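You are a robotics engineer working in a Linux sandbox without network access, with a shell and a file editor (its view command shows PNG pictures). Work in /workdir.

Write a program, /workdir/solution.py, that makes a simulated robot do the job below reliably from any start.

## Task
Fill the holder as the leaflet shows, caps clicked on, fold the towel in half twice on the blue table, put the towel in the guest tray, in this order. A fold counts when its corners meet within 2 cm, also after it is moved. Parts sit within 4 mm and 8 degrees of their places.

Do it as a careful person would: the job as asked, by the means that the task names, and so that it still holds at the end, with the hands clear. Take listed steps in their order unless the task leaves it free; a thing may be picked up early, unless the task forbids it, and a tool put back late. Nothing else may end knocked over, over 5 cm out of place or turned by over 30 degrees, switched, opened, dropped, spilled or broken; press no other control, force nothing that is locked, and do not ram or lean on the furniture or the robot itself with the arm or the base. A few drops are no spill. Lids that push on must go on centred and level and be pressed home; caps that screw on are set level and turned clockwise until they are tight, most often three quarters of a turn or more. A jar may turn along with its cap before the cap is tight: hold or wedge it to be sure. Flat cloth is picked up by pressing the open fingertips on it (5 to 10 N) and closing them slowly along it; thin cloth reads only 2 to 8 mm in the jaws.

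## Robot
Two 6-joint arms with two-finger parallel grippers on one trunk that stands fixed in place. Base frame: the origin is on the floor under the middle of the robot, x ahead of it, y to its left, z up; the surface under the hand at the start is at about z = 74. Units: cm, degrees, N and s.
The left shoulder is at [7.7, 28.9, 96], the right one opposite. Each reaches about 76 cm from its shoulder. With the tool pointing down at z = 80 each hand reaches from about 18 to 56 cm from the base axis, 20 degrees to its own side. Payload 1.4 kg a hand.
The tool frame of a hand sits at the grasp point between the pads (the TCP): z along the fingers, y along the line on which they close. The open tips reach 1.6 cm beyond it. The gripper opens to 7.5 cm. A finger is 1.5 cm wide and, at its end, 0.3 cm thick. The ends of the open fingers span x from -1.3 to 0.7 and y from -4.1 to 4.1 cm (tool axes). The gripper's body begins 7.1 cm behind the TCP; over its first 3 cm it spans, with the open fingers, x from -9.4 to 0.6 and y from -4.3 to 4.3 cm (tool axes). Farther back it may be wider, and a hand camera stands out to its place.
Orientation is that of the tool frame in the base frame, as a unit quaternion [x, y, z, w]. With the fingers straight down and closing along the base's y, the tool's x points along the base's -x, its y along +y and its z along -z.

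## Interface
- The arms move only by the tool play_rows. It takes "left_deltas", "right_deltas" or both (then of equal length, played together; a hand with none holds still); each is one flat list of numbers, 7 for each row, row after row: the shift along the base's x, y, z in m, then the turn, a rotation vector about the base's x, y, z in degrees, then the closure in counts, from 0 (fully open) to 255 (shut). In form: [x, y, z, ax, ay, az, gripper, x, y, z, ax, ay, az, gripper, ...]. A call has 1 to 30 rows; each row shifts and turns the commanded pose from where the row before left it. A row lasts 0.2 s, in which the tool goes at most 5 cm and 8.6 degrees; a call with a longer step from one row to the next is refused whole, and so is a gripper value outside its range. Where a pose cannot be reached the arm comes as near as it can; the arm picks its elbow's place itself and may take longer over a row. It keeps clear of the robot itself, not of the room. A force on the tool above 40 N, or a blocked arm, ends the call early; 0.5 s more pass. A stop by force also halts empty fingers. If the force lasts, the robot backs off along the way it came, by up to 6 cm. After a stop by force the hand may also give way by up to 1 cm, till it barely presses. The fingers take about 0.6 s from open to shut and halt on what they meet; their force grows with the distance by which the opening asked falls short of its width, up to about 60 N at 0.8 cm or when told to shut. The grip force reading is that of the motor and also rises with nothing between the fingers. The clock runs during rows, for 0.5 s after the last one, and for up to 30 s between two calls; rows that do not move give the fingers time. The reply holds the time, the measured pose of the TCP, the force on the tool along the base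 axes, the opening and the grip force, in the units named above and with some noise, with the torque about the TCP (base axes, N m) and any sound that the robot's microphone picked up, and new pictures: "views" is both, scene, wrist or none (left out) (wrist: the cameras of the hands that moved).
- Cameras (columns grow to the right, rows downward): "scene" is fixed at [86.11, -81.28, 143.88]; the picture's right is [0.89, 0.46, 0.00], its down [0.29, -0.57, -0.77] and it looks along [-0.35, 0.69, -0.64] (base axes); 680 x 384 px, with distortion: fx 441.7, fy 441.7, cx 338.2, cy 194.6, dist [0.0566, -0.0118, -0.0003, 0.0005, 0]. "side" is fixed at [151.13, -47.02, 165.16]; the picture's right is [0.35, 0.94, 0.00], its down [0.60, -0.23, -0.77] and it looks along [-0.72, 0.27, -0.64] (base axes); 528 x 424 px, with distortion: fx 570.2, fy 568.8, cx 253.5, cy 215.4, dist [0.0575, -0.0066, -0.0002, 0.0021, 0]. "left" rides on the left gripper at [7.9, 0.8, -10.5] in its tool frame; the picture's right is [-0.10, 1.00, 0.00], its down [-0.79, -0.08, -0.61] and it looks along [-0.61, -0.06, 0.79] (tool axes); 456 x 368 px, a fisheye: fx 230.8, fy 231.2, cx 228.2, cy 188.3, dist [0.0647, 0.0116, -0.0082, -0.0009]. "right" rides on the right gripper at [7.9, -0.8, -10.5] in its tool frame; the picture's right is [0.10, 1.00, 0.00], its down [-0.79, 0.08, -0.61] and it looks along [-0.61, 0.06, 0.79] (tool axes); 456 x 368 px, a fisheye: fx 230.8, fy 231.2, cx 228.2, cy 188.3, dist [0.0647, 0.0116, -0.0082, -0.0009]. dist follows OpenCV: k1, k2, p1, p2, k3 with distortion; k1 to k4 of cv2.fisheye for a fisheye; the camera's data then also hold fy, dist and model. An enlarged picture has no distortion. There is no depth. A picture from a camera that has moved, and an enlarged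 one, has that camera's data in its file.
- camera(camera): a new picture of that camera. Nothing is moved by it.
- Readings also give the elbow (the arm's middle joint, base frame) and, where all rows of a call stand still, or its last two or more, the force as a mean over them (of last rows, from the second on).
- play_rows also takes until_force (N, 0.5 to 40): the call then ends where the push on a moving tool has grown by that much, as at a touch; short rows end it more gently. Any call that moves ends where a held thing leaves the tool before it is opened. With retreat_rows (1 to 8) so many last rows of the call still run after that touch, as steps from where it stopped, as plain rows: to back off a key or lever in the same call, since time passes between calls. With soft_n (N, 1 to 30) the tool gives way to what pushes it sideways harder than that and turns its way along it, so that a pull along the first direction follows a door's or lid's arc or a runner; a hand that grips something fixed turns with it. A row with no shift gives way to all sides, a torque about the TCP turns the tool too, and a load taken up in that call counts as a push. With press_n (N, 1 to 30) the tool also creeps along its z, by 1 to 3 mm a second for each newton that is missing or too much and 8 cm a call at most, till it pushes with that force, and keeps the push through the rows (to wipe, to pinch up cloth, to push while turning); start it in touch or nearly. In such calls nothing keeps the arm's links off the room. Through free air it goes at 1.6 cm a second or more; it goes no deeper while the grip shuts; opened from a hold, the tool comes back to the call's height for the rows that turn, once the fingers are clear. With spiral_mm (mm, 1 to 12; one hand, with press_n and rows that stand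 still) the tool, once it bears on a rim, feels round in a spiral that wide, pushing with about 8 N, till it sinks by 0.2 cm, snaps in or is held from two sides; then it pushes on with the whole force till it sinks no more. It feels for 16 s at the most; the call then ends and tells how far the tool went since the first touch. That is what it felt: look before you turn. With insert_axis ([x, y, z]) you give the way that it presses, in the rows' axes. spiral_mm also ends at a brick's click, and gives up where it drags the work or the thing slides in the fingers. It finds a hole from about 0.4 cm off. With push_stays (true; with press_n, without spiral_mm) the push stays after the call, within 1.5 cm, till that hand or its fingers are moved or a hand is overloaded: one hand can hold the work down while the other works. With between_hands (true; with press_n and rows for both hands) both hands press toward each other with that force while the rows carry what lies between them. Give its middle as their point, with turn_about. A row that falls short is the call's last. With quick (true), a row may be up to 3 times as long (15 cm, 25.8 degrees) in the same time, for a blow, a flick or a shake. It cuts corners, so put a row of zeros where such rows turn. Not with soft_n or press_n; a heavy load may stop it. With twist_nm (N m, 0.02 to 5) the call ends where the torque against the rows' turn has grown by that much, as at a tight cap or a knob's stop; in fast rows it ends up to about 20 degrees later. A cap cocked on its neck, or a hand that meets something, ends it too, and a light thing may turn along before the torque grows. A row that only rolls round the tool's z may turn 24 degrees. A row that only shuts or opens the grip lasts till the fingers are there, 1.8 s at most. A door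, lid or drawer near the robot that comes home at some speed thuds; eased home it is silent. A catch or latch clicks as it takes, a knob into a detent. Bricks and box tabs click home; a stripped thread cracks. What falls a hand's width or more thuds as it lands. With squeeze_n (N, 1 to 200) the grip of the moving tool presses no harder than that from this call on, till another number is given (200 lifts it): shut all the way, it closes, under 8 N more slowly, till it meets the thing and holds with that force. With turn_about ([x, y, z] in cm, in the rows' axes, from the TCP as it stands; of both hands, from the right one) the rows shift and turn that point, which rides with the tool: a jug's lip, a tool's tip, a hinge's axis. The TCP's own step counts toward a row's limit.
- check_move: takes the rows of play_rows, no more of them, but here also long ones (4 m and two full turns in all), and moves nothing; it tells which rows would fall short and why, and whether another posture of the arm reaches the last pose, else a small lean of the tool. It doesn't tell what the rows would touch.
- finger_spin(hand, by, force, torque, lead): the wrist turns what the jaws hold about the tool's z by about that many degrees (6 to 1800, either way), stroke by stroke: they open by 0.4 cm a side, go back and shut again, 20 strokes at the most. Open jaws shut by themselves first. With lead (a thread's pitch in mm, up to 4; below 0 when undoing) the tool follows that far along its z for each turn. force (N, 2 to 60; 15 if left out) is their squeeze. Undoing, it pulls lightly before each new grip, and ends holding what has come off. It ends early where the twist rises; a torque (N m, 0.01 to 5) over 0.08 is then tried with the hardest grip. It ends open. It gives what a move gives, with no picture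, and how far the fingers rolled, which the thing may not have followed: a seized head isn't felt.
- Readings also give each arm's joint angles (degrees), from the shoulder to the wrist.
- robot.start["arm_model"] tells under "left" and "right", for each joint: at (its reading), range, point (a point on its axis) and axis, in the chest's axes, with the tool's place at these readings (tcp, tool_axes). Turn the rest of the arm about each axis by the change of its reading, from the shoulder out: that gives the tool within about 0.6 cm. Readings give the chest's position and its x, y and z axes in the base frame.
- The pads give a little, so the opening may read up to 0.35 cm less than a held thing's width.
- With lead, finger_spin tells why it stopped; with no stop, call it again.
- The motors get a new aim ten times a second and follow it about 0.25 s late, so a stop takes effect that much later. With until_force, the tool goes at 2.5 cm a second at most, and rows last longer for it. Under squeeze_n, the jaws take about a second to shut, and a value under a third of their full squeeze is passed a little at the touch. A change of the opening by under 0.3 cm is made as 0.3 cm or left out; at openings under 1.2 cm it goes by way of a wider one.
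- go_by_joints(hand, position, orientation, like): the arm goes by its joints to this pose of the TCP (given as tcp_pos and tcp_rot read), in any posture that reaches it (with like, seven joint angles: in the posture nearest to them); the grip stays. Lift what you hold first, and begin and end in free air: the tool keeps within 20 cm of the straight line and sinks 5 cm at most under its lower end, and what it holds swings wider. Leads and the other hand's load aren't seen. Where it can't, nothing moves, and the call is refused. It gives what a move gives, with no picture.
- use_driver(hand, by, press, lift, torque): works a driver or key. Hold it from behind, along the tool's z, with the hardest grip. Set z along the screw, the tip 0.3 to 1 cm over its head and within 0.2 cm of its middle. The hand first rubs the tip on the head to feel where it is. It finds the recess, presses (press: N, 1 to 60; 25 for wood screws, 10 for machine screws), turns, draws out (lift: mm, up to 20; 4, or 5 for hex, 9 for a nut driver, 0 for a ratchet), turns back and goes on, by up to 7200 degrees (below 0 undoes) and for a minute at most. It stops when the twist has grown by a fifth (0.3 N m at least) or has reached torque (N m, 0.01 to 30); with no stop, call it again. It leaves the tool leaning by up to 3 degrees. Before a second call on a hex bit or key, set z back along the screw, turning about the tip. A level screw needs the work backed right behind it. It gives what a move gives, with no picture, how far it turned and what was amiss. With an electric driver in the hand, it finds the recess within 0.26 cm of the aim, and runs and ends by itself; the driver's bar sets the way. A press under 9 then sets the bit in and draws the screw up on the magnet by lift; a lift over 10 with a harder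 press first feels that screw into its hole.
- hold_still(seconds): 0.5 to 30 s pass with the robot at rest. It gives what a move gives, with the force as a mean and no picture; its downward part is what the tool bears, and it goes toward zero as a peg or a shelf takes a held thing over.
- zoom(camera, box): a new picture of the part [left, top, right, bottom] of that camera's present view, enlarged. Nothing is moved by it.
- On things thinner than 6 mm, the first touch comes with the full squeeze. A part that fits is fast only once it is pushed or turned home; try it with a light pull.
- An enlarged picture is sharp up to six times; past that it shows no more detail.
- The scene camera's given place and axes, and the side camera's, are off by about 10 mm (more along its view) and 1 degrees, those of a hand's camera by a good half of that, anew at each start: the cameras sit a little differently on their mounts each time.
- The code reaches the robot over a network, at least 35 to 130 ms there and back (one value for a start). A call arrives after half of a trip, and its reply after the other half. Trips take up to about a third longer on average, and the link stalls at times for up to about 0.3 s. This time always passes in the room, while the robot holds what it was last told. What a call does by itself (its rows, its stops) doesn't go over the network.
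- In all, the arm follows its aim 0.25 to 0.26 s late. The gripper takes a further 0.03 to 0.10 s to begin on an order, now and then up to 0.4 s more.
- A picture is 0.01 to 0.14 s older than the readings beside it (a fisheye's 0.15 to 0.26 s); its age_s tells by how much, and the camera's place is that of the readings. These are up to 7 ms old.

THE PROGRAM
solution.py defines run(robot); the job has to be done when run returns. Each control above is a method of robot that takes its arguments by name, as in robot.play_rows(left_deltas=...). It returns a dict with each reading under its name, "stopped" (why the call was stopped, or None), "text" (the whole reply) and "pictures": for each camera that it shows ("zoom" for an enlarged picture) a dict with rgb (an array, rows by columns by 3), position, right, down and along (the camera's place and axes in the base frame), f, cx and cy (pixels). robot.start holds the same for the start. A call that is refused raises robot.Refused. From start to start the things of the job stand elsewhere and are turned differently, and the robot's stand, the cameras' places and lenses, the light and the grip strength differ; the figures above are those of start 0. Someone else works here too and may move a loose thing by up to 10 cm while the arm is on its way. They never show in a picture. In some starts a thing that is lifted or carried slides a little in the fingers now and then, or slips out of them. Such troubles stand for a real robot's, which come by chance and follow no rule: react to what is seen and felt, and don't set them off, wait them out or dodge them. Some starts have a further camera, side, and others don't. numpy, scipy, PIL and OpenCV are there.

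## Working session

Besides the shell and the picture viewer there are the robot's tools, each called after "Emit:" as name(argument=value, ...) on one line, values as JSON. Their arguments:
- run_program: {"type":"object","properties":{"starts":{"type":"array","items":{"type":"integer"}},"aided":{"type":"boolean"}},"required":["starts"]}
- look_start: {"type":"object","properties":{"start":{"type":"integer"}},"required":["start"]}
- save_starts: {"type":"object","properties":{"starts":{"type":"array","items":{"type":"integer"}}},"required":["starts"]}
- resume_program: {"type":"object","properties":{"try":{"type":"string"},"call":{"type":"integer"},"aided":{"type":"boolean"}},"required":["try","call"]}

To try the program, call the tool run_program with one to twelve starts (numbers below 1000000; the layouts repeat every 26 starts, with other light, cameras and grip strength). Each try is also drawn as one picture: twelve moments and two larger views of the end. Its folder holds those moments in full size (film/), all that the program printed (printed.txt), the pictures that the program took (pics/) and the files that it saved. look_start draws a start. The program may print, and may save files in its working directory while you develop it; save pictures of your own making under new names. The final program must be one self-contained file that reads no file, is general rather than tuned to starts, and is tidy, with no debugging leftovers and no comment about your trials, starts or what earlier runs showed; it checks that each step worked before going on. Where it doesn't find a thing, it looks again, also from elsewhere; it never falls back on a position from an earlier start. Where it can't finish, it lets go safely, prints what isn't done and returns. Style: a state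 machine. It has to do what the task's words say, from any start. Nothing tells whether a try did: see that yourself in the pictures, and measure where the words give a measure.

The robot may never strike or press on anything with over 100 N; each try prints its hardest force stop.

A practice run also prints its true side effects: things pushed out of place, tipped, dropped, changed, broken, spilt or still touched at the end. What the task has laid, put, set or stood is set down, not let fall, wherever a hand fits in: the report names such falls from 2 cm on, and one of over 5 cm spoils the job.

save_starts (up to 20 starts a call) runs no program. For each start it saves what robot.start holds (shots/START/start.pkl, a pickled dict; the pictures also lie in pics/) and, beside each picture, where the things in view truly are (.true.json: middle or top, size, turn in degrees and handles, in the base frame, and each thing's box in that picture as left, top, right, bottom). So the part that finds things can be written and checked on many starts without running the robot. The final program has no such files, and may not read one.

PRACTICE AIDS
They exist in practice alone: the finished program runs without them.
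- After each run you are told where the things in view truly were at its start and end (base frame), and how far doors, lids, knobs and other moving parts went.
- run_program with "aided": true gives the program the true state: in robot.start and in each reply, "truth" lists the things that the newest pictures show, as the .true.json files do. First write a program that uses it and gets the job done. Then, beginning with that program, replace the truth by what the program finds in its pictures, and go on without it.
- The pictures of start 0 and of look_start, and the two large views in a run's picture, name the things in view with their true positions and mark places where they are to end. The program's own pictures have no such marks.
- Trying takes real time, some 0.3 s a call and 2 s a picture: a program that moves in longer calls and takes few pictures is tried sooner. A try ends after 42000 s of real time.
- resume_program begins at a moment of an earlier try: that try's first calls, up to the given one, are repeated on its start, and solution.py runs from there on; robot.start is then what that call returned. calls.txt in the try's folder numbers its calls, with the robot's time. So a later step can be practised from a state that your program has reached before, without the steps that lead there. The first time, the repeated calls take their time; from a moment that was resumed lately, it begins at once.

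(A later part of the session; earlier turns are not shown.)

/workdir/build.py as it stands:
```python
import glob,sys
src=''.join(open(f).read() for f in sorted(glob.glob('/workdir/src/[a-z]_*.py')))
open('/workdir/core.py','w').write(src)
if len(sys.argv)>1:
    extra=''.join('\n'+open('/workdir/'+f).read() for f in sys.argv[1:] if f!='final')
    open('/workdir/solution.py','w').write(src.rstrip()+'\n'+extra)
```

```bash
cd /workdir && cat src/i_folding.py && cat x7.py
```

```text
# ---------------------------------------------------------------------------------------------
# Handling the towel
# ---------------------------------------------------------------------------------------------

# How far the upper corners are set back from the lower ones, along and outward, at the end that stays and at the flap.
SETBACKS = np.array([(-0.1, -0.35), (0.6, -1.1)])
FLIP_LEAN = 10
RETRY_LEANS = (0, 4, -4, 8)


def nip_of(arm):
    return place(arm.pose @ shift(NIP))


def pinching(arm):
    return arm.load is None and arm.closure > 250


def holds_cloth(arm):
    return pinching(arm) and arm.gap > 0.01 and arm.reading('finger_force') > 1.5


def check_hold(arms):
    if not all(map(holds_cloth, arms)):
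        raise Trouble('the towel has slipped from the fingers')


def fine_way(arm, poses):
    """The fingertips' way, as read, in straight legs on which the wrist's joints turn evenly and so keep to their ranges."""
    def quartered(points):
        return np.r_[np.concatenate(np.linspace(points[:-1], points[1:], 4, endpoint=False, axis=1)), points[-1:]]

    way = arm.linkage.tool(quartered(np.r_[[arm.linkage.solve(arm.command)[0]], arm.aim_for(np.array(poses))]))
    way = np.r_[[arm.command], way[1:]] @ shift(NIP)
    way[:, :3, 3] = quartered(place(way[::4]))
    return way


def sweep(paths, speed=3.0, held=True):
    """Leads the fingertips of one hand or both through their poses, in step."""
    ways = {arm: fine_way(arm, poses) for arm, poses in paths.items()}
    steps = np.array([difference(way[:-1], way[1:]) for way in ways.values()])
    time = np.r_[0, np.cumsum(np.maximum(norm(steps[..., :3]) / speed, norm(steps[..., 3:]) / 7).max(0) + 1e-6)]
    moments = np.interp(eased(int(np.ceil(1.32 * time[-1]))) * time[-1], time, np.arange(len(time)))
    legs = np.minimum(moments.astype(int), len(time) - 2)
    rows = {arm: arm.rows(np.concatenate([between(way[leg], way[leg + 1], [moment - leg]) for leg, moment in zip(legs, moments)])
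                          @ shift(-NIP)) for arm, way in ways.items()}
    reply = next(iter(paths)).link.play(rows)
    if reply['stopped']:
        raise Trouble(f'the hands stopped: {reply["stopped"]}')
    if held:
        check_hold(paths)


def note_lag(arms):
    """The lag that friction has left will be much the same after a further move in the same direction."""
    for arm in arms:
        arm.lag = (arm.linkage.solve(arm.command)[0] - arm.reach(arm.pose)[0]).clip(-2 * PLAY, 2 * PLAY)


def sight_corner(arm, corner, layers, reach=2.5):
    """Looks where a corner lies. If the picture of the strip ends short of it, the opposite corner tells."""
    view = arm.look()
    seen = corner.fitted([view], layers, reach)
    if layers == 2 and view.label_at(carry(seen.pose, [-0.5, 0, 1])) == UNSEEN:
        seen = corner.opposite().fitted([view], layers, reach).opposite()
    if seen.score < FLAT - 0.15:
        raise Trouble('a corner of the towel does not lie as it did')
    return seen


class Pinch:
    """A hand that takes the hem beside a corner. It looks from the first pose and pinches in the stance of the second."""

    def __init__(self, arm, grip, corner, poses, facing=0):
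        self.arm, self.grip, self.corner, self.facing, self.outlook = arm, grip, corner, facing, poses[0]
        self.stance = inverse(corner.hem(facing).frames(grip.start)[1]) @ poses[1]
        self.planned_heading, self.poses, self.stray = corner.heading, None, None

    def aim(self):
        self.corner = sight_corner(self.arm, self.corner, self.grip.layers)

    def hover(self):
        """Brings the open fingertips just over the hem. After a miss the hand leans a little otherwise."""
        arm, grip = self.arm, self.grip
        arm.rise()
        arm.travel(self.outlook, grip.opening)
        self.aim()
        rows = grip.outer_finger + (0, 0, 0, RETRY_LEANS[arm.misses % 4], 0)
        hems = [Corner(shift(self.corner.point) @ turn(2, heading), self.corner.side).hem(self.facing)
                for heading in (self.corner.heading, self.planned_heading)]
        ways = [np.c_[rows[:, :3], np.minimum(rows[:, 3], grip.lean + more)] for more in (15, 7, 0)]
        choices = [hem.frames(way) @ shift(np.outer(grip.gaps / 2, [0, -hem.side, 0])) @ turn(1, tilt) @ self.stance
                   for tilt in (0, -7, 7) for hem in hems for way in ways]
        self.poses = max(choices, key=lambda poses: min(0.5, *arm.reach(np.r_[poses, raised(poses[:1], 4)])[1]))
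        arm.line(raised(self.poses[0], 4))
        arm.approach(raised(self.poses[0], 1.8))

    def pressing(self):
        """The rows that set the fingertips down and press, and those that close them slowly."""
        arm, grip = self.arm, self.grip
        touch = arm.bearing(self.poses[0], NIP, 0)
        poses = np.array([arm.bearing(pose, NIP, grip.press) for pose in self.poses])
        down = np.r_[between(arm.command, touch, [0, 0.4, 0.75, 1]), between(touch, poses[0], [0, 0.5, 1])]
        return arm.rows(down), arm.rows(np.r_[poses, poses[[-1, -1]]], np.r_[grip.gaps[1:], 0, 0])

    def note_stray(self):
        """How far along the hem and outward the fingertips have come down beside their aim."""
        hem = self.corner.hem(self.facing)
        along, outward, _ = (nip_of(self.arm) - carry(self.poses[0], NIP)) @ hem.pose[:3, :3]
        self.stray = np.array([along, hem.side * outward, 0, 0, 0])


class TipPinch(Pinch):
    """A hand that takes the tip at which a course begins; after a miss it tries farther in, or for the top layer lower down."""

    def __init__(self, course, footprint):
        super().__init__(course.arm, course.grip, course.hem, course.poses()[[2, 0]])
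        self.footprint = footprint

    def aim(self):
        if self.poses is None:
            if not self.footprint.still_there(self.arm.look()):
                raise Trouble('the towel has been moved')
        elif self.grip is TOP_GRIP:
            self.corner = Corner(raised(self.corner.pose, -0.6), self.corner.side)
        else:
            self.corner = self.corner.moved(0, -0.7)


def take_hold(*pinches):
    link = pinches[0].arm.link
    for _ in range(3):
        for pinch in sorted(pinches, key=lambda pinch: pinch.arm.parked):
            pinch.hover()
        arms = [pinch.arm for pinch in pinches]
        down, closing = zip(*(pinch.pressing() for pinch in pinches))
        if link.play(dict(zip(arms, down)), squeeze_n=200)['stopped']:
            raise Trouble('the fingers have met something on their way down')
        for pinch in pinches:
            pinch.note_stray()
        if link.play(dict(zip(arms, closing)))['stopped']:
            link.play({arm: [[0, 0, 0, 0, 0, 0, 255]] for arm in arms})
        for arm in arms:
            arm.misses = 0 if holds_cloth(arm) else arm.misses + 1
        pinches = [pinch for pinch in pinches if pinch.arm.misses]
        if not pinches:
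            return
        for pinch in pinches:
            pinch.arm.grip(1.5)
    raise Trouble('the fingers have missed the towel')


def release(arms, opening=3.0, ways_out=None):
    """Opens slowly, so that the hem unbends, draws the fingers out from under it and goes up."""
    for _ in range(3):
        rows = {arm: np.c_[np.zeros((6, 6)), np.linspace(arm.closure, closure_for(opening), 7)[1:]] for arm in arms}
        if not arms[0].link.play(rows)['stopped']:
            break
    if ways_out:
        sweep(dict(zip(arms, ways_out)), 1.0, held=False)
    for arm in arms:
        arm.rise(1.5)


def stretch(arms):
    """Draws the hands apart till the towel is taut between them, and eases off. Gives their distance."""
    left, right = arms
    way = unit((nip_of(left) - nip_of(right)) * (1, 1, 0))

    def widen(by):
        left.link.play({arm: [np.r_[way * by / 400 * arm.linkage.side, 0, 0, 0, 255]] * 2 for arm in arms})
        check_hold(arms)
        return norm(nip_of(left) - nip_of(right))

    spans = [0, widen(1.5)]
    while spans[-1] - spans[-2] > 0.8 and spans[-1] < DIAGONAL - 3:
        spans.append(widen(1.5))
    return spans[-1] - 0.3


def spread_out(courses, footprint, site, depth):
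    take_hold(*(TipPinch(course, footprint) for course in courses))
    sweep({course.arm: course.poses()[1:] for course in courses})
    lay_out(courses, site, depth)


def lay_out(holds, site, depth):
    """Draws the towel taut as it hangs at the end of these courses, and lays it out away from the robot."""
    arms = [hold.arm for hold in holds]
    courses = plan_laying(holds, site, depth, stretch(arms))
    sweep({course.arm: course.poses()[:1] for course in courses})
    sweep({course.arm: course.poses()[1:] for course in courses}, 2.5)
    release(arms)


def shake_out(course, footprint):
    """Lets the towel hang from one hand, which untangles it, and lays it down at full length."""
    arm, poses = course.arm, course.poses()
    arm.other.park()
    take_hold(TipPinch(course, footprint))
    sweep({arm: poses[1:7]}, 4)
    sweep({arm: poses[7:]})
    release([arm])


def fold_lengthwise(courses, corners, site, flap_side, least):
    """Hangs the towel from the ends of a long edge, lays half of it down and sets these corners on the lower ones.

    The upper half will run on the inside of the second fold, so it is set back a little from the flap's end.
    Gives the middle of the strip's open side; if the lower edge does not come to lie flat, the towel is left hanging.
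    """
    arms = [course.arm for course in courses]
    pinches = [Pinch(course.arm, HEM_GRIP, corner, course.poses(), course.facing) for course, corner in zip(courses, corners)]
    take_hold(*pinches)
    sweep({course.arm: course.poses()[2:len(PEEL) + 1] for course in courses})
    lower = Corner.pair(site, LONG + 0.6)

    def follow(rows, speed, setbacks=SETBACKS):
        ends = [corner.moved(*setback) for corner, setback in zip(lower, setbacks[::-flap_side])]
        sweep({course.arm: hem_course(course.arm, course.facing, (end, rows + pinch.stray)).poses(course.costs.argmin())
               for course, pinch, end in zip(courses, pinches, ends)}, speed)

    follow(FIRST_FOLD[:-4], 2, 0 * SETBACKS)
    for look in range(4):
        seen = [corner.fitted([arm.look()], 1, 4 if look else 6, 20) for arm, corner in zip(arms, lower)]
        length = norm(seen[0].point - seen[1].point)
        hung_short = not look and carry(inverse(site), place(edge_between(*seen)))[0] > 3
        if min(corner.score for corner in seen) < least or abs(length - LONG) > 1.5 or hung_short:
            follow(FIRST_FOLD[[-7, -9, 0]], 2)
            return None
        expected, lower = lower, Corner.pair(edge_between(*seen), length)
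        if look and max(norm(corner.point - before.point) for corner, before in zip(lower, expected)) < 1:
            break
        follow(FIRST_FOLD[[-4]], 1.5, 0 * SETBACKS)
    follow(FIRST_FOLD[-3:-1], 1.5)
    note_lag(arms)
    follow(FIRST_FOLD[-1:], 1)
    release(arms)
    return edge_between(*lower)


def fold_across(arms, flap, end):
    """Flips one end of the strip onto the other. The pinch drags the strip, so half way the hand looks where that end lies."""
    course = cheapest(Course.along(arm, STRIP_GRIP.opening, (flap, SECOND_FOLD)) for arm in arms)
    arm, pinch = course.arm, Pinch(course.arm, STRIP_GRIP, flap, course.poses())
    arm.other.park()
    take_hold(pinch)

    def arc_to(corner):
        arc, landing = SECOND_FOLD[2:], Corner(corner.pose, flap.side).moved(-0.3, LONG)
        from_flap, to_end = pinch.corner.frames(arc), landing.frames(arc + pinch.stray * (1, -1, 0, 0, 0))
        shares = np.linspace(0, 1.1, len(arc)).clip(0, 1)
        frames = np.concatenate([between(a, b, [share]) for a, b, share in zip(from_flap, to_end, shares)])
        way = Course(arm, frames @ turn(0, flap.side * FLIP_LEAN * shares), arc[:, 4], 3, leans=flap.side * LEANS[2:])
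        return way.poses(course.costs.argmin())

    end = end.moved(0, -2.3)
    sweep({arm: arc_to(end)[:7]}, 2.5)
    arm.catch_up()
    end = sight_corner(arm, end, 2, 4)
    poses = arc_to(end)
    sweep({arm: poses[7:-2]}, 2)
    note_lag([arm])
    sweep({arm: poses[-2:-1]}, 1.5)
    release([arm], 3.0, [poses[-1:]])


def take_stack(arms, corner):
    """Lifts the folded towel by the end with its corners. Gives the arm and its stance."""
    courses = [Course.along(arm, STACK_GRIP.opening, (corner, LIFT_STACK)) for arm in arms]
    costs = np.array([course.costs + Berth(course.arm, corner.side).costs for course in courses])
    index, stance = np.unravel_index(costs.argmin(), costs.shape)
    if np.isinf(costs.min()):
        raise Trouble('no arm reaches from the towel to the tray')
    arm, poses = arms[index], courses[index].poses(stance)
    arm.other.park()
    take_hold(Pinch(arm, STACK_GRIP, corner, poses))
    sweep({arm: poses[2:]})
    arm.catch_up()
    return arm, stance


def lay_stack(arm, side, stance):
    """Swings the hanging stack over the tray and lays it in. Gives the heading of its short edges."""
    scene = arm.scene
    for _ in range(3):
        poses, corner = Berth(arm, side).plan(stance)
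        sweep({arm: swing_to(arm, poses[0])})
        if not scene.tray_moved([arm.look()] + fixed_views(arm.link, scene)):
            break
    sweep({arm: poses[1:]}, 2)
    release([arm], 4.0)
    return corner.heading


def put_down(arms):
    """Brings whatever the hands still hold well over the table, lowers it as far as there is room, and lets go of it."""
    paths = {}
    for arm in arms:
        height = max(0, (load_foot(arm)[2] if arm.load else nip_of(arm)[2] - 3) - TABLE_Z)
        inward = np.clip(17 - arm.scene.inset(nip_of(arm)), 0, 2 * height) * arm.scene.table[:3, 1]
        paths[arm] = [arm.pose]
        for step in (inward * (arm.load is None), -height * UP):
            way = shift(np.linspace(0, step, 24)) @ paths[arm][-1]
            paths[arm].append(way[np.argmin(np.r_[np.isfinite(effort(arm, way[1:], 3.5)), False])])
    try:
        sweep(paths, held=False)
    finally:
        for arm in arms:
            arm.load = None
        release(arms, 4.2)


V=dict(edge='end',along=5.0,op=7.4,lean=26,rest=1.2,press=12.,drag=.6,clear=1.,down=40,h=1.3,open=4.,sq=200,tray=0,tilt=None,run=.85,hang=35)
class BlindPinch(Pinch):
    def aim(self): pass
def shot(job,c,half,tag):
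    cam=job.link.fixed_cameras[0]; v=_TR[cam]=_TR.get(cam) or View(job.link.picture(cam))
    px=v.project(c); s=half*v.scale(c); box=np.clip(np.r_[px-s,px+s],0,np.r_[v.size,v.size])
    cv2.imwrite('z%04d_%s.png'%(ncall(),tag),job.link.call('zoom',camera=cam,box=[int(b) for b in box])['pictures']['zoom']['rgb'][...,::-1])
def spy(arm,c,half,tag):
    v=View(arm.link.picture(arm.hand)); px=v.project(c); s=half*v.scale(c); box=np.clip(np.r_[px-s,px+s],0,np.r_[v.size,v.size])
    if min(box[2:]-box[:2])>15: cv2.imwrite('z%04d_%s.png'%(ncall(),tag),arm.link.call('zoom',camera=arm.hand,box=[int(b) for b in box])['pictures']['zoom']['rgb'][...,::-1])
def offsets(tag,K,o):
    q=carry(inverse(K.pose),TC()[o])*(1,K.side,1)
    print(tag,'%.1f/%.1f'%(norm((q-np.roll(q,1,0))[:,:2]).max(),norm((q-np.roll(q,2,0))[:,:2]).max()),'a',q[0].round(1),'bcd',*(q[1:]-q[0]*(1,1,0)).round(1))
def main(robot):
    job,state=resumed(robot); arms=job.arms
    lines=open('/workdir/variants.txt').read().strip().split('\n'); mine=[l for l in lines if l.startswith(str(_START))][0]; lines.remove(mine)
    open('/workdir/variants.txt','w').write('\n'.join(lines)+'\n')
    V.update(eval('dict(%s)'%mine[4:])); print(mine); exec(V.get('code',''),globals())
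    K=job.ends[1]; s=K.side; shot(job,carry(K.pose,[6,-s*6,0]),12,'before'); o=np.argsort(TC()[:,2]); K=Corner(flat_pose(*TC()[o[0],:2],K.heading),s); offsets('0',K,o)
    hem,H,mid={'end':(K,20.3,6.7),'open':(Corner(K.pose@turn(2,-90*s),-s),13,10),'closed':(Corner(K.moved(12.8,0).pose@turn(2,-90*s),s),13,10),
       'diag':(Corner(K.pose@turn(2,V.get('ang',35)*s),s),23.5,0),'crease':(Corner(K.moved(0,-20.3).pose,-s),20.3,6.5)}[V['edge']]
    g=EdgeGrip(4,V['along'],V['op'],V['lean'],V['rest'],V['press'],V['drag'],V['clear'],V.get('floor',-.3),15)
    k=(H-2.6)/17.7; sunk=np.array([-4, 0, 1.5, 3.5, 6, 10, 14, 17.7]); sunk[3:]=np.interp(sunk[3:],(1.5,17.7),(1.5,17.7*k))
    ahead=V['run']*sunk.clip(0)+V.get('kick',4)*(1-np.exp(-(sunk+1).clip(0)/4)); aside=np.interp(sunk,(2,17.7*k),(V.get('skew',1.6)*(mid-g.along),0))
    lift=np.r_[g.start,stroke(g.along+aside[0]*np.array([0,.1,.3,.6]),-g.hem-np.array([0,3,8,12])*k**2,np.array([5,11,17,23])*k**.8,g.lean,[10,15,EASY,EASY])]
    lay=stroke(g.along+aside,ahead-ahead[-1]-3.2,17.7*k+1.3-sunk,np.linspace(V['hang'],V['down'],8),[EASY]+[8]*6+[FIRM]); lay[-1,2]=V['h']; lay[-2,2]=max(lay[-2,2],V['h']+1)
    if 'path' in V: lift=np.r_[g.start,stroke(*np.array(V['path'])[:1].T,15)]; lay=stroke(*np.array(V['path']).T,8)
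    A=[Course.along(a,g.opening,(hem,lift)) for a in arms]; B=[Course.along(a,4,(hem,lay),leans=hem.side*LEANS) for a in arms]
    costs=np.array([a.costs+b.costs for a,b in zip(A,B)])
    if V['tilt'] is not None: costs=costs+abs(TILTS-V['tilt'])
    if 'arm' in V: costs[1-V['arm']]=np.inf
    i,st=np.unravel_index(costs.argmin(),costs.shape); arm=arms[i]; P=A[i].poses(st); Q=B[i].poses(st); arm.other.park()
    eye=lambda c,half,tag:shot(job,c,half,tag)
    if V.get('spy'):
        ot=arm.other; c=carry(K.pose,[2,-s*3,2]); poses,angles=viewpoints(ot,c,(28,34,40)); e=unit(place(poses@shift(CAMERA_ON_TOOL))-c)
        for j in np.argsort(-e@unit(K.pose[:3,:3]@np.array([-1,-.6*s,.5]))):
            if norm(place(poses[j])-c)>22:
                try: ot.travel(poses[j],7.5); eye=lambda c,half,tag:spy(ot,c,half,tag); break
                except Trouble: pass
    take_hold(BlindPinch(arm,g,hem,P)); print(arm.hand,'tilt',TILTS[st],'cost %.1f'%costs.min(),'gap',arm.gap,'nip',(carry(inverse(K.pose),nip_of(arm))*(1,s,1)).round(1))
    if V['sq']!=200: arm.grip(0,squeeze_n=V['sq'])
    eye(nip_of(arm),9,'pinched'); offsets('p',K,o)
    sweep({arm:P[2:]}); sweep({arm:Q[:1]}); shot(job,nip_of(arm)-7*UP,16,'hang')
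    sweep({arm:Q[1:]},V.get('speed',2)); eye(nip_of(arm),9,'laid'); offsets('l',K,o)
    at=lambda r:hem.frames(lay[-1:]+(*r[:4],0))[0]@inverse(hem.frames(lay[-1:])[0])@Q[-1]
    if 'rel' in V:
        R=np.r_[[[0,0,0,0,0]],V['rel']]; R=np.concatenate([np.linspace(a,b,6)[1:] for a,b in zip(R[:-1],R[1:])])
        for _ in range(1):
            r=arm.link.play({arm:arm.rows(np.concatenate([[arm.command],arm.linkage.tool(arm.aim_for(np.array([at(r) for r in R])))]),R[:,4])})
            if r['stopped']: print(r['stopped'][:70])
        arm.rise(1.5)
    else: release([arm],V['open'])
    eye(TC().mean(0),9,'free'); offsets('F',K,o)
```

```bash
cd /workdir && cat src/j_job.py && cat src/g_towel.py && cat dev.py x3.py
```

```text
# ---------------------------------------------------------------------------------------------
# The state machine
# ---------------------------------------------------------------------------------------------

MOST_UNFOLDINGS = 50
MOST_TRIES = 4


class Job:
    def __init__(self, robot):
        self.link = Link(robot)
        self.scene, self.arms = unknown_scene(self.link)
        self.way = self.missing = None
        self.troubles = self.searches = self.picks = self.folds = self.refolds = self.tries = 0
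        self.towel = self.tips = self.top = self.ends = self.open_side = self.laid_at = None
        self.spread_site = self.fold_site = self.lane = None
        self.unfoldings, self.let_go_at = [], []
        self.surveyed = self.shifted = False
        self.chance = np.random.default_rng(0)

    def survey(self):
        """Maps the table with all cameras and calibrates the arms on it."""
        scene, arms = self.scene, self.arms = unknown_scene(self.link)
        views = []
        for camera in self.link.fixed_cameras:
            views.append(scene.view(camera, self.link.picture(camera)))
            scene.observe(views[-1])
        views += [arm.look() for arm in arms]
        for ahead in grid([45], [0, 25, -25], [TABLE_Z]):
            views += look_with_either(arms, ahead, 0.3) if scene.holder_mark is None else []
        if scene.holder_mark is None:
            raise Trouble('the holder is not to be seen')
        scene.find_fixtures(views)
        for arm in arms[::-1]:
            arm.other.park()
            holder = place(scene.holder)
            things = np.mean([scene.foot(thing) for thing in scene.things if thing.support > 0.45] or [holder], 0)
            targets = [things, holder] if arm.hand == 'left' else [holder, carry(scene.holder, [20, -12, 0])]
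            views += filter(None, (look_at(arm, target) for target in (targets + [(things + holder) / 2]) * 2))
        scene.find_fixtures(views)
        if scene.table is None or scene.tray is None or len(scene.last_known) > 2:
            raise Trouble('the pictures give no clear map of the table')
        self.surveyed = True
        return 'choose'

    def target(self, kind):
        """Where a thing of this kind goes next, and the bottle that a cap would go on."""
        if kind != CAP:
            return self.scene.hole(kind), None
        bottle = next(bottle for bottle in map(self.scene.seated, BOTTLES[3::-1]) if not bottle.capped)
        return self.scene.foot(bottle) + CAP_SEAT * UP, bottle

    def choose(self):
        """Bottles first, then caps; the far end of the holder before the near one."""
        scene = self.scene
        wanted = [kind for kind in BOTTLES[::-1] if not scene.seated(kind)]
        if not wanted and all(scene.seated(kind).capped for kind in BOTTLES[:4]):
            return 'inspect'
        self.missing = next((kind for kind in wanted or [CAP] if not scene.loose(kind)), None)
        if self.missing is not None:
            return 'search'
        ways = [plan_carry(self.arms, thing, *self.target(kind)) for kind in wanted or [CAP] for thing in scene.loose(kind)]
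        ways = [way for way in ways if way]
        if not ways:
            raise Trouble('there is no way to grip the things that are left')
        self.way = min(ways, key=lambda way: way.cost - 6 * way.thing.kind + 5 * way.thing.failures)
        return 'pick' if self.picks < 60 else 'give_up'

    def search(self):
        self.searches += 1
        target = self.scene.place_to_search(self.missing)
        if (target is None or self.searches > 10) and self.missing == CAP and not self.shifted:
            return 'shift_towel'
        if target is None or self.searches > 50:
            return 'give_up'
        look_with_either(self.arms, target, 0.3)
        return 'choose'

    def pick(self):
        self.picks += 1
        self.way.thing.failures += 1
        pick_up(self.way)
        return 'put'

    def put(self):
        if not self.way.final:
            set_down(self.way)
        elif self.way.thing.kind == CAP:
            press_cap(self.way, self.target(CAP)[1])
        else:
            seat_bottle(self.way)
        return 'choose'

    def recover(self):
        """After trouble: find out what the hands still hold, get clear of the work and look."""
        self.lay_towel_down()
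        self.unfoldings.append('setback')
        for arm in self.arms:
            if arm.load and arm.gap < width_of(arm.load.kind) - 0.9:
                self.scene.lose(arm.load, load_foot(arm))
                arm.load = None
            if arm.load and self.way.snapped:
                self.target(CAP)[1].capped = True
                let_go(arm)
            arm.rise()
            if arm.load:
                return 'replan'
        return 'survey' if not self.surveyed else 'choose' if self.scene.sought else 'view_towel'

    def lay_towel_down(self):
        """A towel that is left hanging might slide off the table, so one hand lays it out as after a shake."""
        holding = [arm for arm in self.arms if holds_cloth(arm)]
        hangs = self.lane is not None and any(nip_of(arm)[2] > TABLE_Z + 14 for arm in holding)
        course = plan_rescue(holding, self.lane) if hangs else None
        if course:
            course.arm.other.grip(4.2, 3)
            course.arm.other.park()
            sweep({course.arm: course.poses()})
            release([course.arm])
            self.laid_at, self.tries = self.lane.mean(0), MOST_TRIES
        elif any(map(pinching, self.arms)):
            put_down(list(filter(pinching, self.arms)))

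    def replan(self):
        """The hand still holds its load: it tries once more, then sets the thing down to grip it anew."""
        way, arm = self.way, self.way.arm
        check_load(arm)
        target, bottle = self.target(arm.load.kind)
        held = {(arm, way.slant): (0, way.pick)}
        again = cheapest_carry(way.thing, held, target, grasp_options([arm], arm.load.kind, target, 1.0, [bottle]), True)
        if again is None or way.setbacks:
            again = relay([arm], way.thing, held) or relay([arm], way.thing, held, None, 90) or again
        if again is None:
            raise Trouble(f'there is no place for the {NAMES[arm.load.kind]}')
        self.way, again.setbacks = again, way.setbacks + 1
        return 'put'

    def look_at_towel(self):
        scene = self.scene
        around = self.towel.middle if self.towel else scene.heap.mean(0) if len(scene.heap) else spot_towel(self.arms)
        around, self.laid_at = at_height(around, TABLE_Z) if self.laid_at is None else self.laid_at, None
        self.towel = survey_towel(self.arms, around, 2 ** self.folds)
        return self.towel

    def best_tips(self):
        """The towel's tips, those first that are most like corners; chance keeps a vain try from repeating."""
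        return sorted(self.tips, key=lambda tip: self.chance.normal(0, 0.1) + 0.5 * self.just_held(tip)
                      - tip.likeness - norm(tip.point - self.towel.middle) / 25)

    def just_held(self, tip):
        return any(norm((tip.point - nip)[:2]) < 8 for nip in self.let_go_at)

    @property
    def stuck(self):
        """Whether the last two tries have both ended in a setback."""
        return self.unfoldings[-3:].count('setback') > 1

    def shift_towel(self):
        """A cap that is nowhere to be seen may lie under the towel."""
        scene, towel = self.scene, self.look_at_towel()
        self.tips = towel.tips()
        lanes = carry(sites(scene, 28, 16)[0], [(8, 9, 0), (8, -9, 0)])
        lanes = lanes[np.argsort(abs(norm(lanes.mean(1) - towel.middle) - 30) + abs(scene.inset(lanes) - 19).max(1))[:3]]
        course = plan_shake(self.arms, self.best_tips(), lanes)
        if course is None:
            raise Trouble('no tip of the towel is within reach')
        shake_out(course, towel)
        self.shifted, self.laid_at = True, lanes[0].mean(0)
        scene.find_heap(self.look_at_towel().views + fixed_views(self.link, scene))
        scene.search_anew(CAP, towel.middle)
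        return 'choose'

    def inspect(self):
        """Looks whether the holder is filled as it should be; from then on only the towel and the tray matter."""
        scene = self.scene
        views = [view for kind in (ORANGE, PINK) for view in look_with_either(self.arms, scene.hole(kind) + 4 * UP, 0.5)]
        for bottle in map(scene.seated, BOTTLES):
            if scene.absent(views, bottle):
                scene.lose(bottle, scene.foot(bottle))
                return 'choose'
        scene.things, scene.sought = [thing for thing in scene.things if thing.seated], ()
        self.troubles, self.unfoldings = 0, []
        look_at_tray(self.arms)
        return 'view_towel'

    def view_towel(self):
        """Judges from the towel's outline how far the folding has got. An untidy towel is opened and folded again."""
        towel = self.look_at_towel()
        if self.scene.tray_moved(towel.views) or self.fold_site is None:
            self.spread_site, self.fold_site = spreading_site(self.arms), folding_site(self.arms)
            self.lane = shaking_lane(self.scene, *self.spread_site)
        self.tips, self.top = towel.tips(), None
        if self.folds:
            near_side, depth, length, least_depth = towel.box(self.open_side)
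            self.ends = Corner.pair(near_side, length)[::self.fold_site[1]]
            in_tray = self.scene.within_tray(towel.points).min() > -2
            leeway = 1.5 + in_tray + 0.3 * self.refolds
            neat = least_depth > SHORT / 2 - 0.8 * leeway and depth < FOLDED_DEPTH + 0.7 * in_tray + leeway and self.tries < MOST_TRIES
            if neat and self.folds == 2 and abs(length - LONG / 2 - 0.5) < leeway:
                return 'finish' if in_tray else 'stow'
            if neat and abs(length - LONG - 1) < leeway:
                self.folds = 1
                return 'fold_across'
            self.refolds += 1
            self.top = LAYER * np.clip(round(LONG * SHORT / towel.area), 2, 4) + TRAY_FLOOR * in_tray
        self.folds = self.tries = 0
        if len(self.unfoldings) >= MOST_UNFOLDINGS:
            return 'give_up'
        return 'shake_out' if self.top else 'fold_lengthwise'

    def shake_out(self):
        """A towel that is folded, or that has stayed doubled through an earlier shake, is taken by its top layer."""
        top = self.top or 2 * LAYER * (self.unfoldings.count('shake') % 2)
        tips = self.best_tips()
        course = plan_shake(self.arms, tips, [self.lane], top) or plan_shake(self.arms, tips, halves(self.lane), top)
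        if course is None and self.unfoldings[-3:] == ['setback'] * 3:
            return 'give_up'
        if course is None:
            raise Trouble('no tip of the towel is within reach')
        self.unfoldings.append('shake')
        self.let_go_at = [place(course.poses()[0])]
        shake_out(course, self.towel)
        self.laid_at, self.let_go_at = self.lane.mean(0), []
        return 'view_towel'

    def spread_out(self):
        """Lifts the towel by two tips that lie far apart; those that hung lowest the last time are the surest."""
        site, depth = self.spread_site
        least = 0.1 if self.unfoldings[-1:] == ['shake'] else 0.65
        pairs = [pair for pair in combinations(self.tips, 2) if norm(pair[0].point - pair[1].point) > SHORT + 3
                 and self.towel.promise(*pair) > (2 if all(map(self.just_held, pair)) else least)]
        uphill = site[:3, 0] * 0.03 * (self.unfoldings[-1:] != ['shake'])
        pairs.sort(key=lambda pair: (pair[0].point + pair[1].point) @ uphill - self.towel.promise(*pair) + self.chance.normal(0, 0.05))
        plans = (plan_spread(self.arms, pair, site) for pair in pairs)
        courses = next(filter(None, plans), None) if 'shake' in self.unfoldings[-5:] and not self.stuck else None
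        if courses is None:
            return 'shake_out'
        self.unfoldings.append('spread')
        self.let_go_at = [place(course.poses()[0]) for course in courses]
        spread_out(courses, self.towel, site, depth)
        self.let_go_at = [nip_of(arm) for arm in self.arms]
        self.laid_at = carry(site, [depth / 2, 0, 0])
        return 'view_towel'

    def fold_lengthwise(self):
        site, flap_side = self.fold_site
        worth_trying = self.towel.area > 0.45 * LONG * SHORT and self.unfoldings[-3:] != ['fold'] * 3 and not self.stuck
        least = 0.85 - 0.01 * len(self.unfoldings)
        plan = plan_fold(self.arms, self.towel, self.best_tips(), site, least) if worth_trying else None
        if plan is None:
            return 'spread_out'
        self.unfoldings.append('fold')
        edge = fold_lengthwise(*plan, site, flap_side, least + 0.1)
        if edge is None:
            lay_out(plan[0], *self.spread_site)
            self.let_go_at = [nip_of(arm) for arm in self.arms]
            self.laid_at = carry(self.spread_site[0], [SHORT / 2, 0, 0])
        else:
            self.folds, self.open_side, self.laid_at = 1, azimuth(edge[:3, 0]), carry(edge, [SHORT / 4, 0, 0])
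        return 'view_towel'

    def fold_across(self):
        self.tries += 1
        fold_across(self.arms, *self.ends)
        self.tries = 0
        self.folds, self.laid_at = 2, carry(self.ends[1].pose, [SHORT / 4, -self.ends[1].side * LONG / 4, 0])
        return 'view_towel'

    def stow(self):
        corner = self.ends[1]
        self.tries += 1
        look_at_tray(self.arms)
        arm, stance = take_stack(self.arms, corner)
        self.open_side = lay_stack(arm, corner.side, stance)
        self.tries, self.laid_at = 0, place(self.scene.tray) + 0.8 * UP
        return 'view_towel'

    def finish(self):
        self.withdraw()
        print('Done: the holder is filled and the folded towel lies in the tray.')

    def give_up(self):
        self.withdraw()
        for kind in BOTTLES:
            bottle = self.scene.seated(kind)
            if bottle is None:
                print(f'Not done: the {NAMES[kind]} is not in the holder.')
            if kind != PURPLE and not (bottle and bottle.capped):
                print(f'Not done: the {NAMES[kind]} has no cap on.')
        print('Not done: the towel does not lie neatly folded in the tray.')

    def withdraw(self):
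        """Sets down what the hands still hold and takes them away from the work."""
        for arm in self.arms:
            try:
                if arm.load or pinching(arm):
                    put_down([arm])
                arm.park()
            except Trouble as trouble:
                print(f'The {arm.hand} arm stays where it is: {trouble}.')

    STATES = ('survey', 'choose', 'search', 'pick', 'put', 'recover', 'replan', 'shift_towel', 'inspect', 'view_towel',
              'shake_out', 'spread_out', 'fold_lengthwise', 'fold_across', 'stow', 'finish', 'give_up')

    def work(self, state):
        """Runs the states, each of which names the next one."""
        while state in self.STATES:
< truncated lines 308-439 >
...s < 0.42)
        return [Tip(self, point, fill) for point, fill in zip(self.cells[rows, columns][jutting], fills[jutting])]

    def box(self, heading):
        """The tightest rectangle round it: the middle of its near side, its depth and length; and the towel's least depth."""
        frames = turn(2, heading + np.arange(-44, 45, 0.5))
        frame = frames[np.ptp(carry(inverse(frames), self.points[::3]), axis=1)[:, :2].prod(1).argmin()]
        ahead, aside, _ = carry(inverse(frame), self.points).T
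        counts, borders = np.histogram(aside, 6, (aside.min() + 2, aside.max() - 2))
        near = frame @ shift([ahead.min(), (aside.min() + aside.max()) / 2, TABLE_Z])
        return near, np.ptp(ahead), np.ptp(aside), counts.min() * CELL ** 2 / (borders[1] - borders[0])

    def still_there(self, view):
        core = self.cells[cv2.erode(self.mask.astype(np.uint8), disc(1.0)) > 0]
        labels = view.label_at(core)
        return np.sum(labels == TABLE) < 0.05 * np.sum(labels < DARK) + 100

    def stripe(self, corner, distance):
        """How plainly a white stripe meets a corner's long edge at about this distance from it."""
        aside = np.arange(-4, 4.1, 0.4)
        lines = carry(corner.pose, grid(np.arange(-0.5, 9, CELL), -corner.side * (distance + aside), [0]))
        index = tuple(np.round((lines - self.cells[0, 0])[:, :2] / CELL).astype(int).clip(0, len(self.cells) - 1).T)
        cloth, white = (layer[index].reshape(-1, len(aside)) for layer in (self.mask, self.white))
        inward = np.cumsum(cloth, 0) * CELL
        whiteness = (cloth & white & (inward > 0.5) & (inward <= 4.5)).sum(0) * CELL / 4
        return whiteness[abs(aside) < 1.7].max() - np.median(whiteness)

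    def promise(self, *tips):
        """How well the towel is likely to hang from two tips: best from the ends of a long edge that lies on top."""
        span = norm(tips[0].point - tips[1].point)
        value = (min(span, 44) - 38) / 10 + (tips[0].likeness + tips[1].likeness) / 2
        for tip, other in (tips, tips[::-1]):
            if tip.flat and tip.corner.points_to(other.point) < 18 and span < LONG + 1.5:
                side = tip.corner.side
                edge = Corner(flat_pose(*tip.point[:2], azimuth(other.point - tip.point) + 90 * side), side)
                return value + np.clip(3 * (self.stripe(edge, LONG / 2 - 0.5) - 0.3), -0.6, 1.5 * other.likeness)
        return value


def survey_towel(arms, around, layers):
    """Looks down on the towel from two places, and again wherever its outline is hidden."""
    aside = arms[0].scene.table[:3, 0] * (9 if layers < 4 else 3)
    in_tray = arms[0].scene.within_tray(around) > 3
    views, targets = fixed_views(arms[0].link, arms[0].scene) if in_tray else [], [around - aside, around + aside]
    for _ in range(3):
        for target in targets:
            views += look_with_either(arms, target, 0.0, 2.0)
        footprint = Footprint(views or fixed_views(arms[0].link, arms[0].scene), around, around[2] + LAYER * layers / 2)
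        if footprint.area < 100:
            around, views = spot_towel(arms), []
            targets = [around - aside, around + aside]
        elif len(footprint.hidden) * CELL ** 2 > 3:
            targets = footprint.hidden[np.argsort(footprint.hidden @ aside)[[0, -1]]]
        else:
            break
    if footprint.area < 100:
        raise Trouble('the towel is not to be seen')
    return footprint


def fixed_views(link, scene):
    return [scene.view(camera, link.picture(camera)) for camera in link.fixed_cameras]


def look_at_tray(arms):
    scene = arms[0].scene
    views = look_with_either(arms, place(scene.tray), 0.0, 2.0) + fixed_views(arms[0].link, scene)
    if not scene.find_tray(views, place(scene.tray), 14):
        raise Trouble('the tray is not to be seen')


def spot_towel(arms):
    """Where the fixed cameras show the towel."""
    link, scene = arms[0].link, arms[0].scene
    footprint = Footprint(fixed_views(link, scene), carry(scene.holder, [0, -15, 0]), TABLE_Z + 1)
    if footprint.area < 20:
        raise Trouble('the towel is not to be seen')
    return footprint.middle


# ---- development instrumentation only ----
import pickle as _pk, time as _tm, sys as _sys, os as _os, traceback as _tb, types as _ty, glob as _gl
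np.set_printoptions(precision=2,suppress=True,linewidth=200,legacy='1.25')
_LOG=open('log.txt','w'); _T0=_tm.time(); _TR={'all':[],'n0':0}; _CALLS=[]
def L(*a):
    print(*a,file=_LOG); _LOG.flush()
def ncall(): return _TR['n0']+len(_CALLS)
_call=Link.call
def _logged(self,control,**k):
    r=_call(self,control,**k); _CALLS.append((control,k,{a:({c:{x:y for x,y in d.items() if x!='rgb'} for c,d in b.items()} if a=='pictures' else b) for a,b in r.items()}))
    if r.get('truth'): _TR['all']=r['truth']
    n=ncall(); fn=[f.name for f in _tb.extract_stack()[-9:-1] if f.name not in('play','run','_logged','_logged2','<module>','g','<genexpr>','<listcomp>','work','w_')][-3:]
    if control=='play_rows':
        o={a:b for a,b in k.items() if 'deltas' not in a}; hs=[h for h in HANDS if h+'_deltas' in k]
        extra=[l[:90] for l in r['text'].split('\n') if any(w in l for w in('heard','short'))]
        L(n,'t%.0f'%r['time_s'],'>'.join(fn),len(k[hs[0]+'_deltas'])//7,o or '',*['%s %s F%s gap %s/%s'%(h[0],np.array(r[h+'_tcp_pos']),np.array(r[h+'_wrist_force']),r[h+'_finger_gap'],r[h+'_finger_force']) for h in hs],(r['stopped'] or '')[:75],*extra)
    else: L(n,control,*k.values(),'>'.join(fn))
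    for c,p in (r.get('pictures') or {}).items():
        if p.get('rgb') is not None:
            _os.makedirs('my',exist_ok=True); cv2.imwrite('my/%03d_%s.png'%(n,c),p['rgb'][...,::-1])
    return r
Link.call=_logged
def truth(name): return [t for t in _TR['all'] if name in t['name']]
def near(p,d=3.5): return [(t['name'][-12:],t['centre'],t['tilt']) for t in _TR['all'] if 'centre' in t and norm(np.array(t['centre'])-p)<d and 'tilt' in t]
def after(owner,name,note):
    f=getattr(owner,name) if owner else globals()[name]
    def w_(*a,**k):
        r=f(*a,**k); L('     ',name,*note(r,*a)); return r
    if owner: setattr(owner,name,w_)
    else: globals()[name]=w_
after(Arm,'approach',lambda r,arm,goal,*a:(difference(goal,arm.pose),))
after(None,'check_load',lambda q,arm:(place(arm.grasp),'foot',place(arm.pose@arm.grasp),near(place(arm.pose))))
def _snap(job,state):
    _sys.modules[__name__]=m=_ty.ModuleType(__name__); m.__dict__.update(globals())
    rb,job.link.robot=job.link.robot,None; pics=job.link.readings.pop('pictures',None)
    _os.makedirs('snap',exist_ok=True)
    for h,l in job.scene.calibration.lights.items():
        if len(l)>=12: l[:]=[None]*12
    try: _pk.dump((job,state,ncall()),open('snap/%03d.pkl'%ncall(),'wb'))
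    except Exception as e: L('snap failed',repr(e))
    job.link.robot=rb
    if pics is not None: job.link.readings['pictures']=pics
class _Un(_pk.Unpickler):
    def find_class(self,m,n): return globals()[n] if n in globals() and 'numpy' not in m and m!='builtins' else super().find_class(m,n)
def resumed(robot):
    robot.start.setdefault('pictures',{})
    p=[l for l in open('/workdir/resume.txt').read().split() if l.split('/')[0].split('_')[1]==_os.getcwd().split('/')[-1].split('_')[1]][-1]
    p,_,at=p.partition(':'); job,state,n=_Un(open('/workdir/runs/'+p,'rb')).load(); _TR['n0']=int(at or n)
    job.link.robot=robot; job.link.readings.update(robot.start); _TR['all']=robot.start.get('truth') or []
    fresh=Job(robot); job.troubles=0; job.surveyed=True; job.link.fixed_cameras=[c for c in('side','scene') if c in job.scene.blues]
    for old,new in ((job,fresh),(job.scene,fresh.scene),(job.link,fresh.link),*zip(job.arms,fresh.arms)):
        for k,v in vars(new).items(): old.__dict__.setdefault(k,v)
    for a in job.arms if at else (): a.command,a.closure,a.lag,a.drift=a.read_pose,255*(1-min(a.gap,7.5)/7.5),np.zeros(6),np.eye(4)
    return job,state
def _note(job,name,r):
    w=getattr(job,'way',None)
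    if name.startswith('choose') and r=='pick': L('   way',NAMES[w.thing.kind],w.arm.hand,'slant',w.slant,w.pick,w.put,'cost %.1f'%w.cost,'final',w.final,'at',job.scene.foot(w.thing),'to',w.target)
    if name in('survey','search'): L('   things',[(t.kind,job.scene.foot(t)[:2].round(1).tolist(),round(t.support,1)) for t in job.scene.things])
def _wrap(name):
    f=getattr(Job,name)
    def g(self):
        if _tm.time()-_T0>_CAP and name in('spread_out','search'): raise RuntimeError('time cap')
        L('==',name,'call',ncall(),'real %.0f'%(_tm.time()-_T0)); _snap(self,name)
        try: r=f(self)
        except Trouble as e: L('   TROUBLE',e); raise
        _note(self,name,r); return r
    setattr(Job,name,g)
for _n in getattr(Job,'STATES',('survey','choose_bottle','choose_cap','pick','put')): _wrap(_n)
def main(robot):
    job,state=resumed(robot) if robot.start.get('time_s',1)>0 else (Job(robot),'survey')
    job.work(state)
def run(robot):
    _pk.dump(dict(robot.start),open('start.pkl','wb'))
    try: main(robot)
    except Exception: L(_tb.format_exc()); print(_tb.format_exc().splitlines()[-1])
    finally: _pk.dump(_CALLS,open('calls.pkl','wb'))
for _k,_v in dict(votes=0,checks=0).items(): setattr(Thing,_k,_v)
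# towel logging
def TC(): return np.array(_TR.get('towel',{'own_corners':np.zeros((4,3))})['own_corners'])
_logged0=Link.call
def _logged2(self,control,**k):
    r=_logged0(self,control,**k)
    if truth('towel'): _TR['towel']=truth('towel')[0]
    return r
Link.call=_logged2
def tell(tag):
    c=TC(); D=lambda i,j:round(norm((c[i]-c[j])[:2]),1); L('  ##',tag,c.tolist(),'open',_TR.get('towel',{}).get('lies_open'),'d03,12',D(0,3),D(1,2),'01,23',D(0,1),D(2,3),'02,13',D(0,2),D(1,3))
def which(p):
    d=norm((TC()-p)[:,:2]); return 'c%d:%.1f'%(d.argmin(),d.min())
def local(corner,d=5): 
    c=carry(inverse(corner.pose),TC())*(1,corner.side,1); return {i:x.round(1).tolist() for i,x in enumerate(c) if norm(x[:2])<d}
def draw_towel(job):
    f=job.towel; c=f.middle; k=.16; ax=np.arange(-28,28,k); P=grid(ax+c[0],ax+c[1],[f.cells[0,0,2]]).reshape(len(ax),len(ax),3)[::-1,::-1]
    W=np.array([(v.label_at(P)<DARK)*norm(P-v.eye)**-12*1e20+1e-9 for v in f.views]); I=np.array([v.sample(v.image,v.project(P)) for v in f.views])
    im=((I*W[...,None]).sum(0)/W.sum(0)[...,None]).astype(np.uint8).copy(); px=lambda p:(int((28-p[1]+c[1])/k),int((28-p[0]+c[0])/k))
    for p in f.cells[f.mask&~ndimage.binary_erosion(f.mask)][::2]: cv2.circle(im,px(p),0,(0,255,0))
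    for j,p in enumerate(TC()): cv2.circle(im,px(p),3,(255,0,0),-1); cv2.putText(im,str(j),px(p+[.6,-.6,0]),0,.5,(255,0,0),1)
    for t in job.tips if not job.folds else (): cv2.line(im,px(t.corner.point),px(carry(t.corner.pose,[0,-4*t.corner.side,0])),(0,255,255),2) if t.flat else cv2.line(im,px(t.point),px(t.point+4*t.likeness*level(t.outward)),(255,255,255),2)
    cv2.putText(im,'%s:%d %s'%(_os.getcwd().split('start')[-1],ncall(),job.unfoldings[-1:]),(3,340),0,.55,(255,255,0),2); cv2.imwrite('t%03d.png'%ncall(),im[...,::-1])
_note0=_note
def _note(job,name,r):
    _note0(job,name,r)
    if name=='view_towel':
        f=job.towel; tell('view area %.0f views %d -> %s'%(f.area,len(f.views),r)); draw_towel(job)
        if job.open_side is not None and (job.folds or job.refolds>_TR.get('rf',0)): _TR['rf']=job.refolds; L('  ## box',np.round(f.box(job.open_side)[1:],1),'tray',round(job.scene.within_tray(f.points).min(),1))
        if not job.folds: L('  ## tips',[(which(t.point),round(t.corner.score,2),round(float(t.fill),2),round(t.striped,1)) for t in job.tips])
after(None,'stretch',lambda r,arms:('##',round(r,1),'z',TC()[:,2]))
def keep(name,c,v): _sys.modules[__name__].__dict__.update(globals()); _pk.dump((name,c,v,TC()),open('snap/look%03d.pkl'%ncall(),'wb'))
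_look=Arm.look
def _look2(self): _TR['view']=v=_look(self); return v
Arm.look=_look2
after(None,'sight_corner',lambda r,arm,c,n,*a:('##',arm.hand,'score %.2f'%r.score,'moved',difference(c.pose,r.pose)[[0,1,5]].round(1),local(r),keep('sight%d'%n,r,_TR['view']) or ''))
_take_hold=take_hold
def take_hold(*P):
    n=ncall(); _take_hold(*P)
    for p in P:
        arm,h=p.arm,p.corner.hem(p.facing)
        L('      nip_hem ## op',p.grip.opening,arm.hand,'calls',ncall()-n,'gap',arm.gap,arm.reading('finger_force'),'stray',p.stray[:2].round(1),'nip',(carry(inverse(h.pose),nip_of(arm))*(1,h.side,1)).round(1),'tilt',round(np.degrees(np.arcsin(arm.pose[:3,2]@h.pose[:3,0]))),'side',h.side,local(h,8))
after(None,'release',lambda r,arms,*a:(tell('released') or '',))
_fitted=Corner.fitted
def _fit2(self,views,layers=1,reach=2.5,swing=12):
    r=_fitted(self,views,layers,reach,swing)
    if 'fold_lengthwise' in [f.name for f in _tb.extract_stack()[-3:]]: L('      lower ## score %.2f'%r.score,'moved',difference(self.pose,r.pose)[[0,1,5]].round(1),local(r))
    return r
Corner.fitted=_fit2
_sweep=sweep
def stage(): return next((f.name for f in _tb.extract_stack()[::-1] if f.name in('fold_lengthwise','fold_across','stow','cycle')),None)
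def film(arm,c,half):
    for cam in [x for x in ('side','scene') if x in arm.scene.blues and _os.path.exists('/workdir/FILM')][:1]:
        v=_TR[cam]=_TR.get(cam) or View(arm.link.call('camera',camera=cam)['pictures'][cam])
        px=v.project(c); s=half*v.scale(c); box=np.clip(np.r_[px-s,px+s],0,np.r_[v.size,v.size])
        if min(box[2:]-box[:2])>20: cv2.imwrite('o%04d_%s_%s.png'%(ncall(),stage()[-4:],cam[:2]),arm.link.call('zoom',camera=cam,box=[int(b) for b in box])['pictures']['zoom']['rgb'][...,::-1])
def sweep(paths,speed=3.0,held=True):
    arm=next(iter(paths)); st=stage()
    if st and nip_of(arm)[2]<TABLE_Z+3 and held: film(arm,nip_of(arm),11)
    _sweep(paths,speed,held)
    if st:
        c=np.mean([nip_of(a) for a in paths],0); h=c[2]-TABLE_Z; film(arm,c-h/2*UP,26 if len(paths)>1 else 11+h/3)
def _slim(v): return {k:(x.astype(np.uint8) if k=='image' else x) for k,x in vars(v).items()}
View.__getstate__=_slim
# fold diagnostics
_release=release
def release(arms,opening=3.0,ways_out=None):
    fr=_sys._getframe(1); name,V=fr.f_code.co_name,fr.f_locals
    refs={'fold_lengthwise':lambda:V['seen'],'fold_across':lambda:[V['end']]}.get(name,lambda:[])()
    for arm,c in zip(arms,refs): L('      laid ##',arm.hand,'nip',(carry(inverse(c.pose),nip_of(arm))*(1,c.side,1)).round(1),'lean',round(np.degrees(np.arcsin(-c.side*arm.pose[:3,2]@c.pose[:3,1]))),local(c))
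    _release(arms,opening,ways_out)
    for arm,c in zip(arms,refs):
        v=arm.look(); L('      after ##',local(c)); keep(name,c,v)
_START=int(_os.getcwd().split('start')[-1]) if 'start' in _os.getcwd() else 0
_CAP=2700
_finish=Job.finish
def _fin(self):
    tell('FINISH real %.0f refolds %d unfoldings %d'%(_tm.time()-_T0,self.refolds,len(self.unfoldings)))
    if _tm.time()-_T0>_CAP-600: return _finish(self)
    self.tries=4; self.refolds=-1; self.unfoldings=[]; self.troubles=0; self.laid_at=place(self.scene.tray)+0.8*UP
    return 'view_towel'
Job.finish=_fin
_CAP=3000
```

```bash
cd /workdir && cat resume.txt | tail -3 && python build.py dev.py x7.py && cat > variants.txt <<'E'
258 tilt=-2.5,arm=1,along=8.5
258 tilt=20,arm=1,along=8.5
258 tilt=-2.5,arm=1,along=10
258 tilt=-2.5,arm=1,along=7
258 tilt=35,arm=1,along=8.5
E
```

```text
080_start218/snap/359.pkl:380
080_start222/snap/333.pkl:333
093_start258/snap/446.pkl:446
```

Emit:
resume_program(try="093_start258", call=446, aided=true)

```text
start 258: the program ran to its end; ended at 804 s after 16 calls; force stops 0; side effects: none; picture: runs/100_start258/film.png
truly, at the start (base frame, cm): mini shampoo bottle middle [36.0, 27.1, 77.6], turned -161.0 degrees; mini hair oil bottle middle [55.2, 32.0, 77.6], turned 50.0 degrees; mini body wash bottle middle [47.2, 36.0, 77.6], turned -162.0 degrees; mini lotion bottle middle [24.9, 16.7, 77.6], turned 35.0 degrees; talc shaker middle [39.7, 17.7, 77.3], turned 35.0 degrees; bottle cap middle [28.6, 31.1, 74.8], turned 89.0 degrees; bottle cap middle [39.4, 36.9, 74.8], turned 35.0 degrees; bottle cap middle [33.8, 20.6, 74.8], turned -89.0 degrees; towel middle [34.3, 1.2, 76.4], its own corners [[33.6, 10.9, 74.3], [30.6, -2.7, 74.3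], [28.6, -3.2, 76.9], [39.6, 12.1, 74.8]], 23% lying open; blue table top [49.0, -2.0, 74.0], turned -90.0 degrees; tray top [35.8, -34.6, 74.5], turned -117.0 degrees; bottle holder middle [47.5, -2.0, 75.2], turned -90.0 degrees; guest tray middle [35.8, -34.6, 75.4], turned -117.0 degrees
truly, at the end (base frame, cm): mini shampoo bottle middle [47.4, 9.3, 78.4], turned 118.0 degrees; mini hair oil bottle middle [47.5, 3.7, 78.4], turned -14.0 degrees; mini body wash bottle middle [47.4, -1.9, 78.4], turned 121.0 degrees; mini lotion bottle middle [47.5, -7.7, 78.4], turned 23.0 degrees; talc shaker middle [47.6, -13.1, 78.1], turned 78.0 degrees; bottle cap middle [47.5, 3.7, 81.9], turned 159.0 degrees; bottle cap middle [47.4, -1.9, 81.9], turned -14.0 degrees; bottle cap middle [47.4, 9.3, 81.9], turned 151.0 degrees; bottle cap middle [47.5, -7.7, 81.9], turned -113.0 degrees; towel middle [32.0, -1.5, 75.2], its own corners [[24.8, -8.9, 76.1], [25.4, -10.6, 74.3], [25.3, -10.2, 75.1], [24.8, -10.3, 75.9]], 26% lying open; blue table top [49.0, -2.0, 74.0], turned -90.0 degrees; tray top [35.8, -34.6, 74.5], turned -117.0 degrees; bottle holder middle [47.5, -2.0, 75.2], turned -90.0 degrees; guest tray middle [35.8, -34.6, 75.4], turned -117.0 degrees; leaflet middle [70.6, -12.7, 87.3], turned -86.0 degrees
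258 tilt=-2.5,arm=1,along=8.5
0 1.7/1.4 a [0.  0.  0.3] bcd [-0.1 -0.2  1.2] [0.1 0.1 1.9] [-0.  -1.6  2.2]
right tilt -2.5 cost 3.3 gap 1.29 nip [ 8.5 -2.1  0.2]
p 2.3/2.1 a [1.3 1.7 0.3] bcd [-0.3  0.   1. ] [-0.8  0.   1.9] [-1.5 -1.7  2.2]
l 2.1/1.3 a [1.7 0.6 0.3] bcd [-1.  -0.4  0.9] [-1.3 -0.3  1.8] [-1.3 -1.6  2.1]
F 1.8/1.4 a [0.  0.7 0.3] bcd [-0.1 -0.4  1.1] [-0.6 -0.3  1.9] [-0.6 -1.7  2.1]
```

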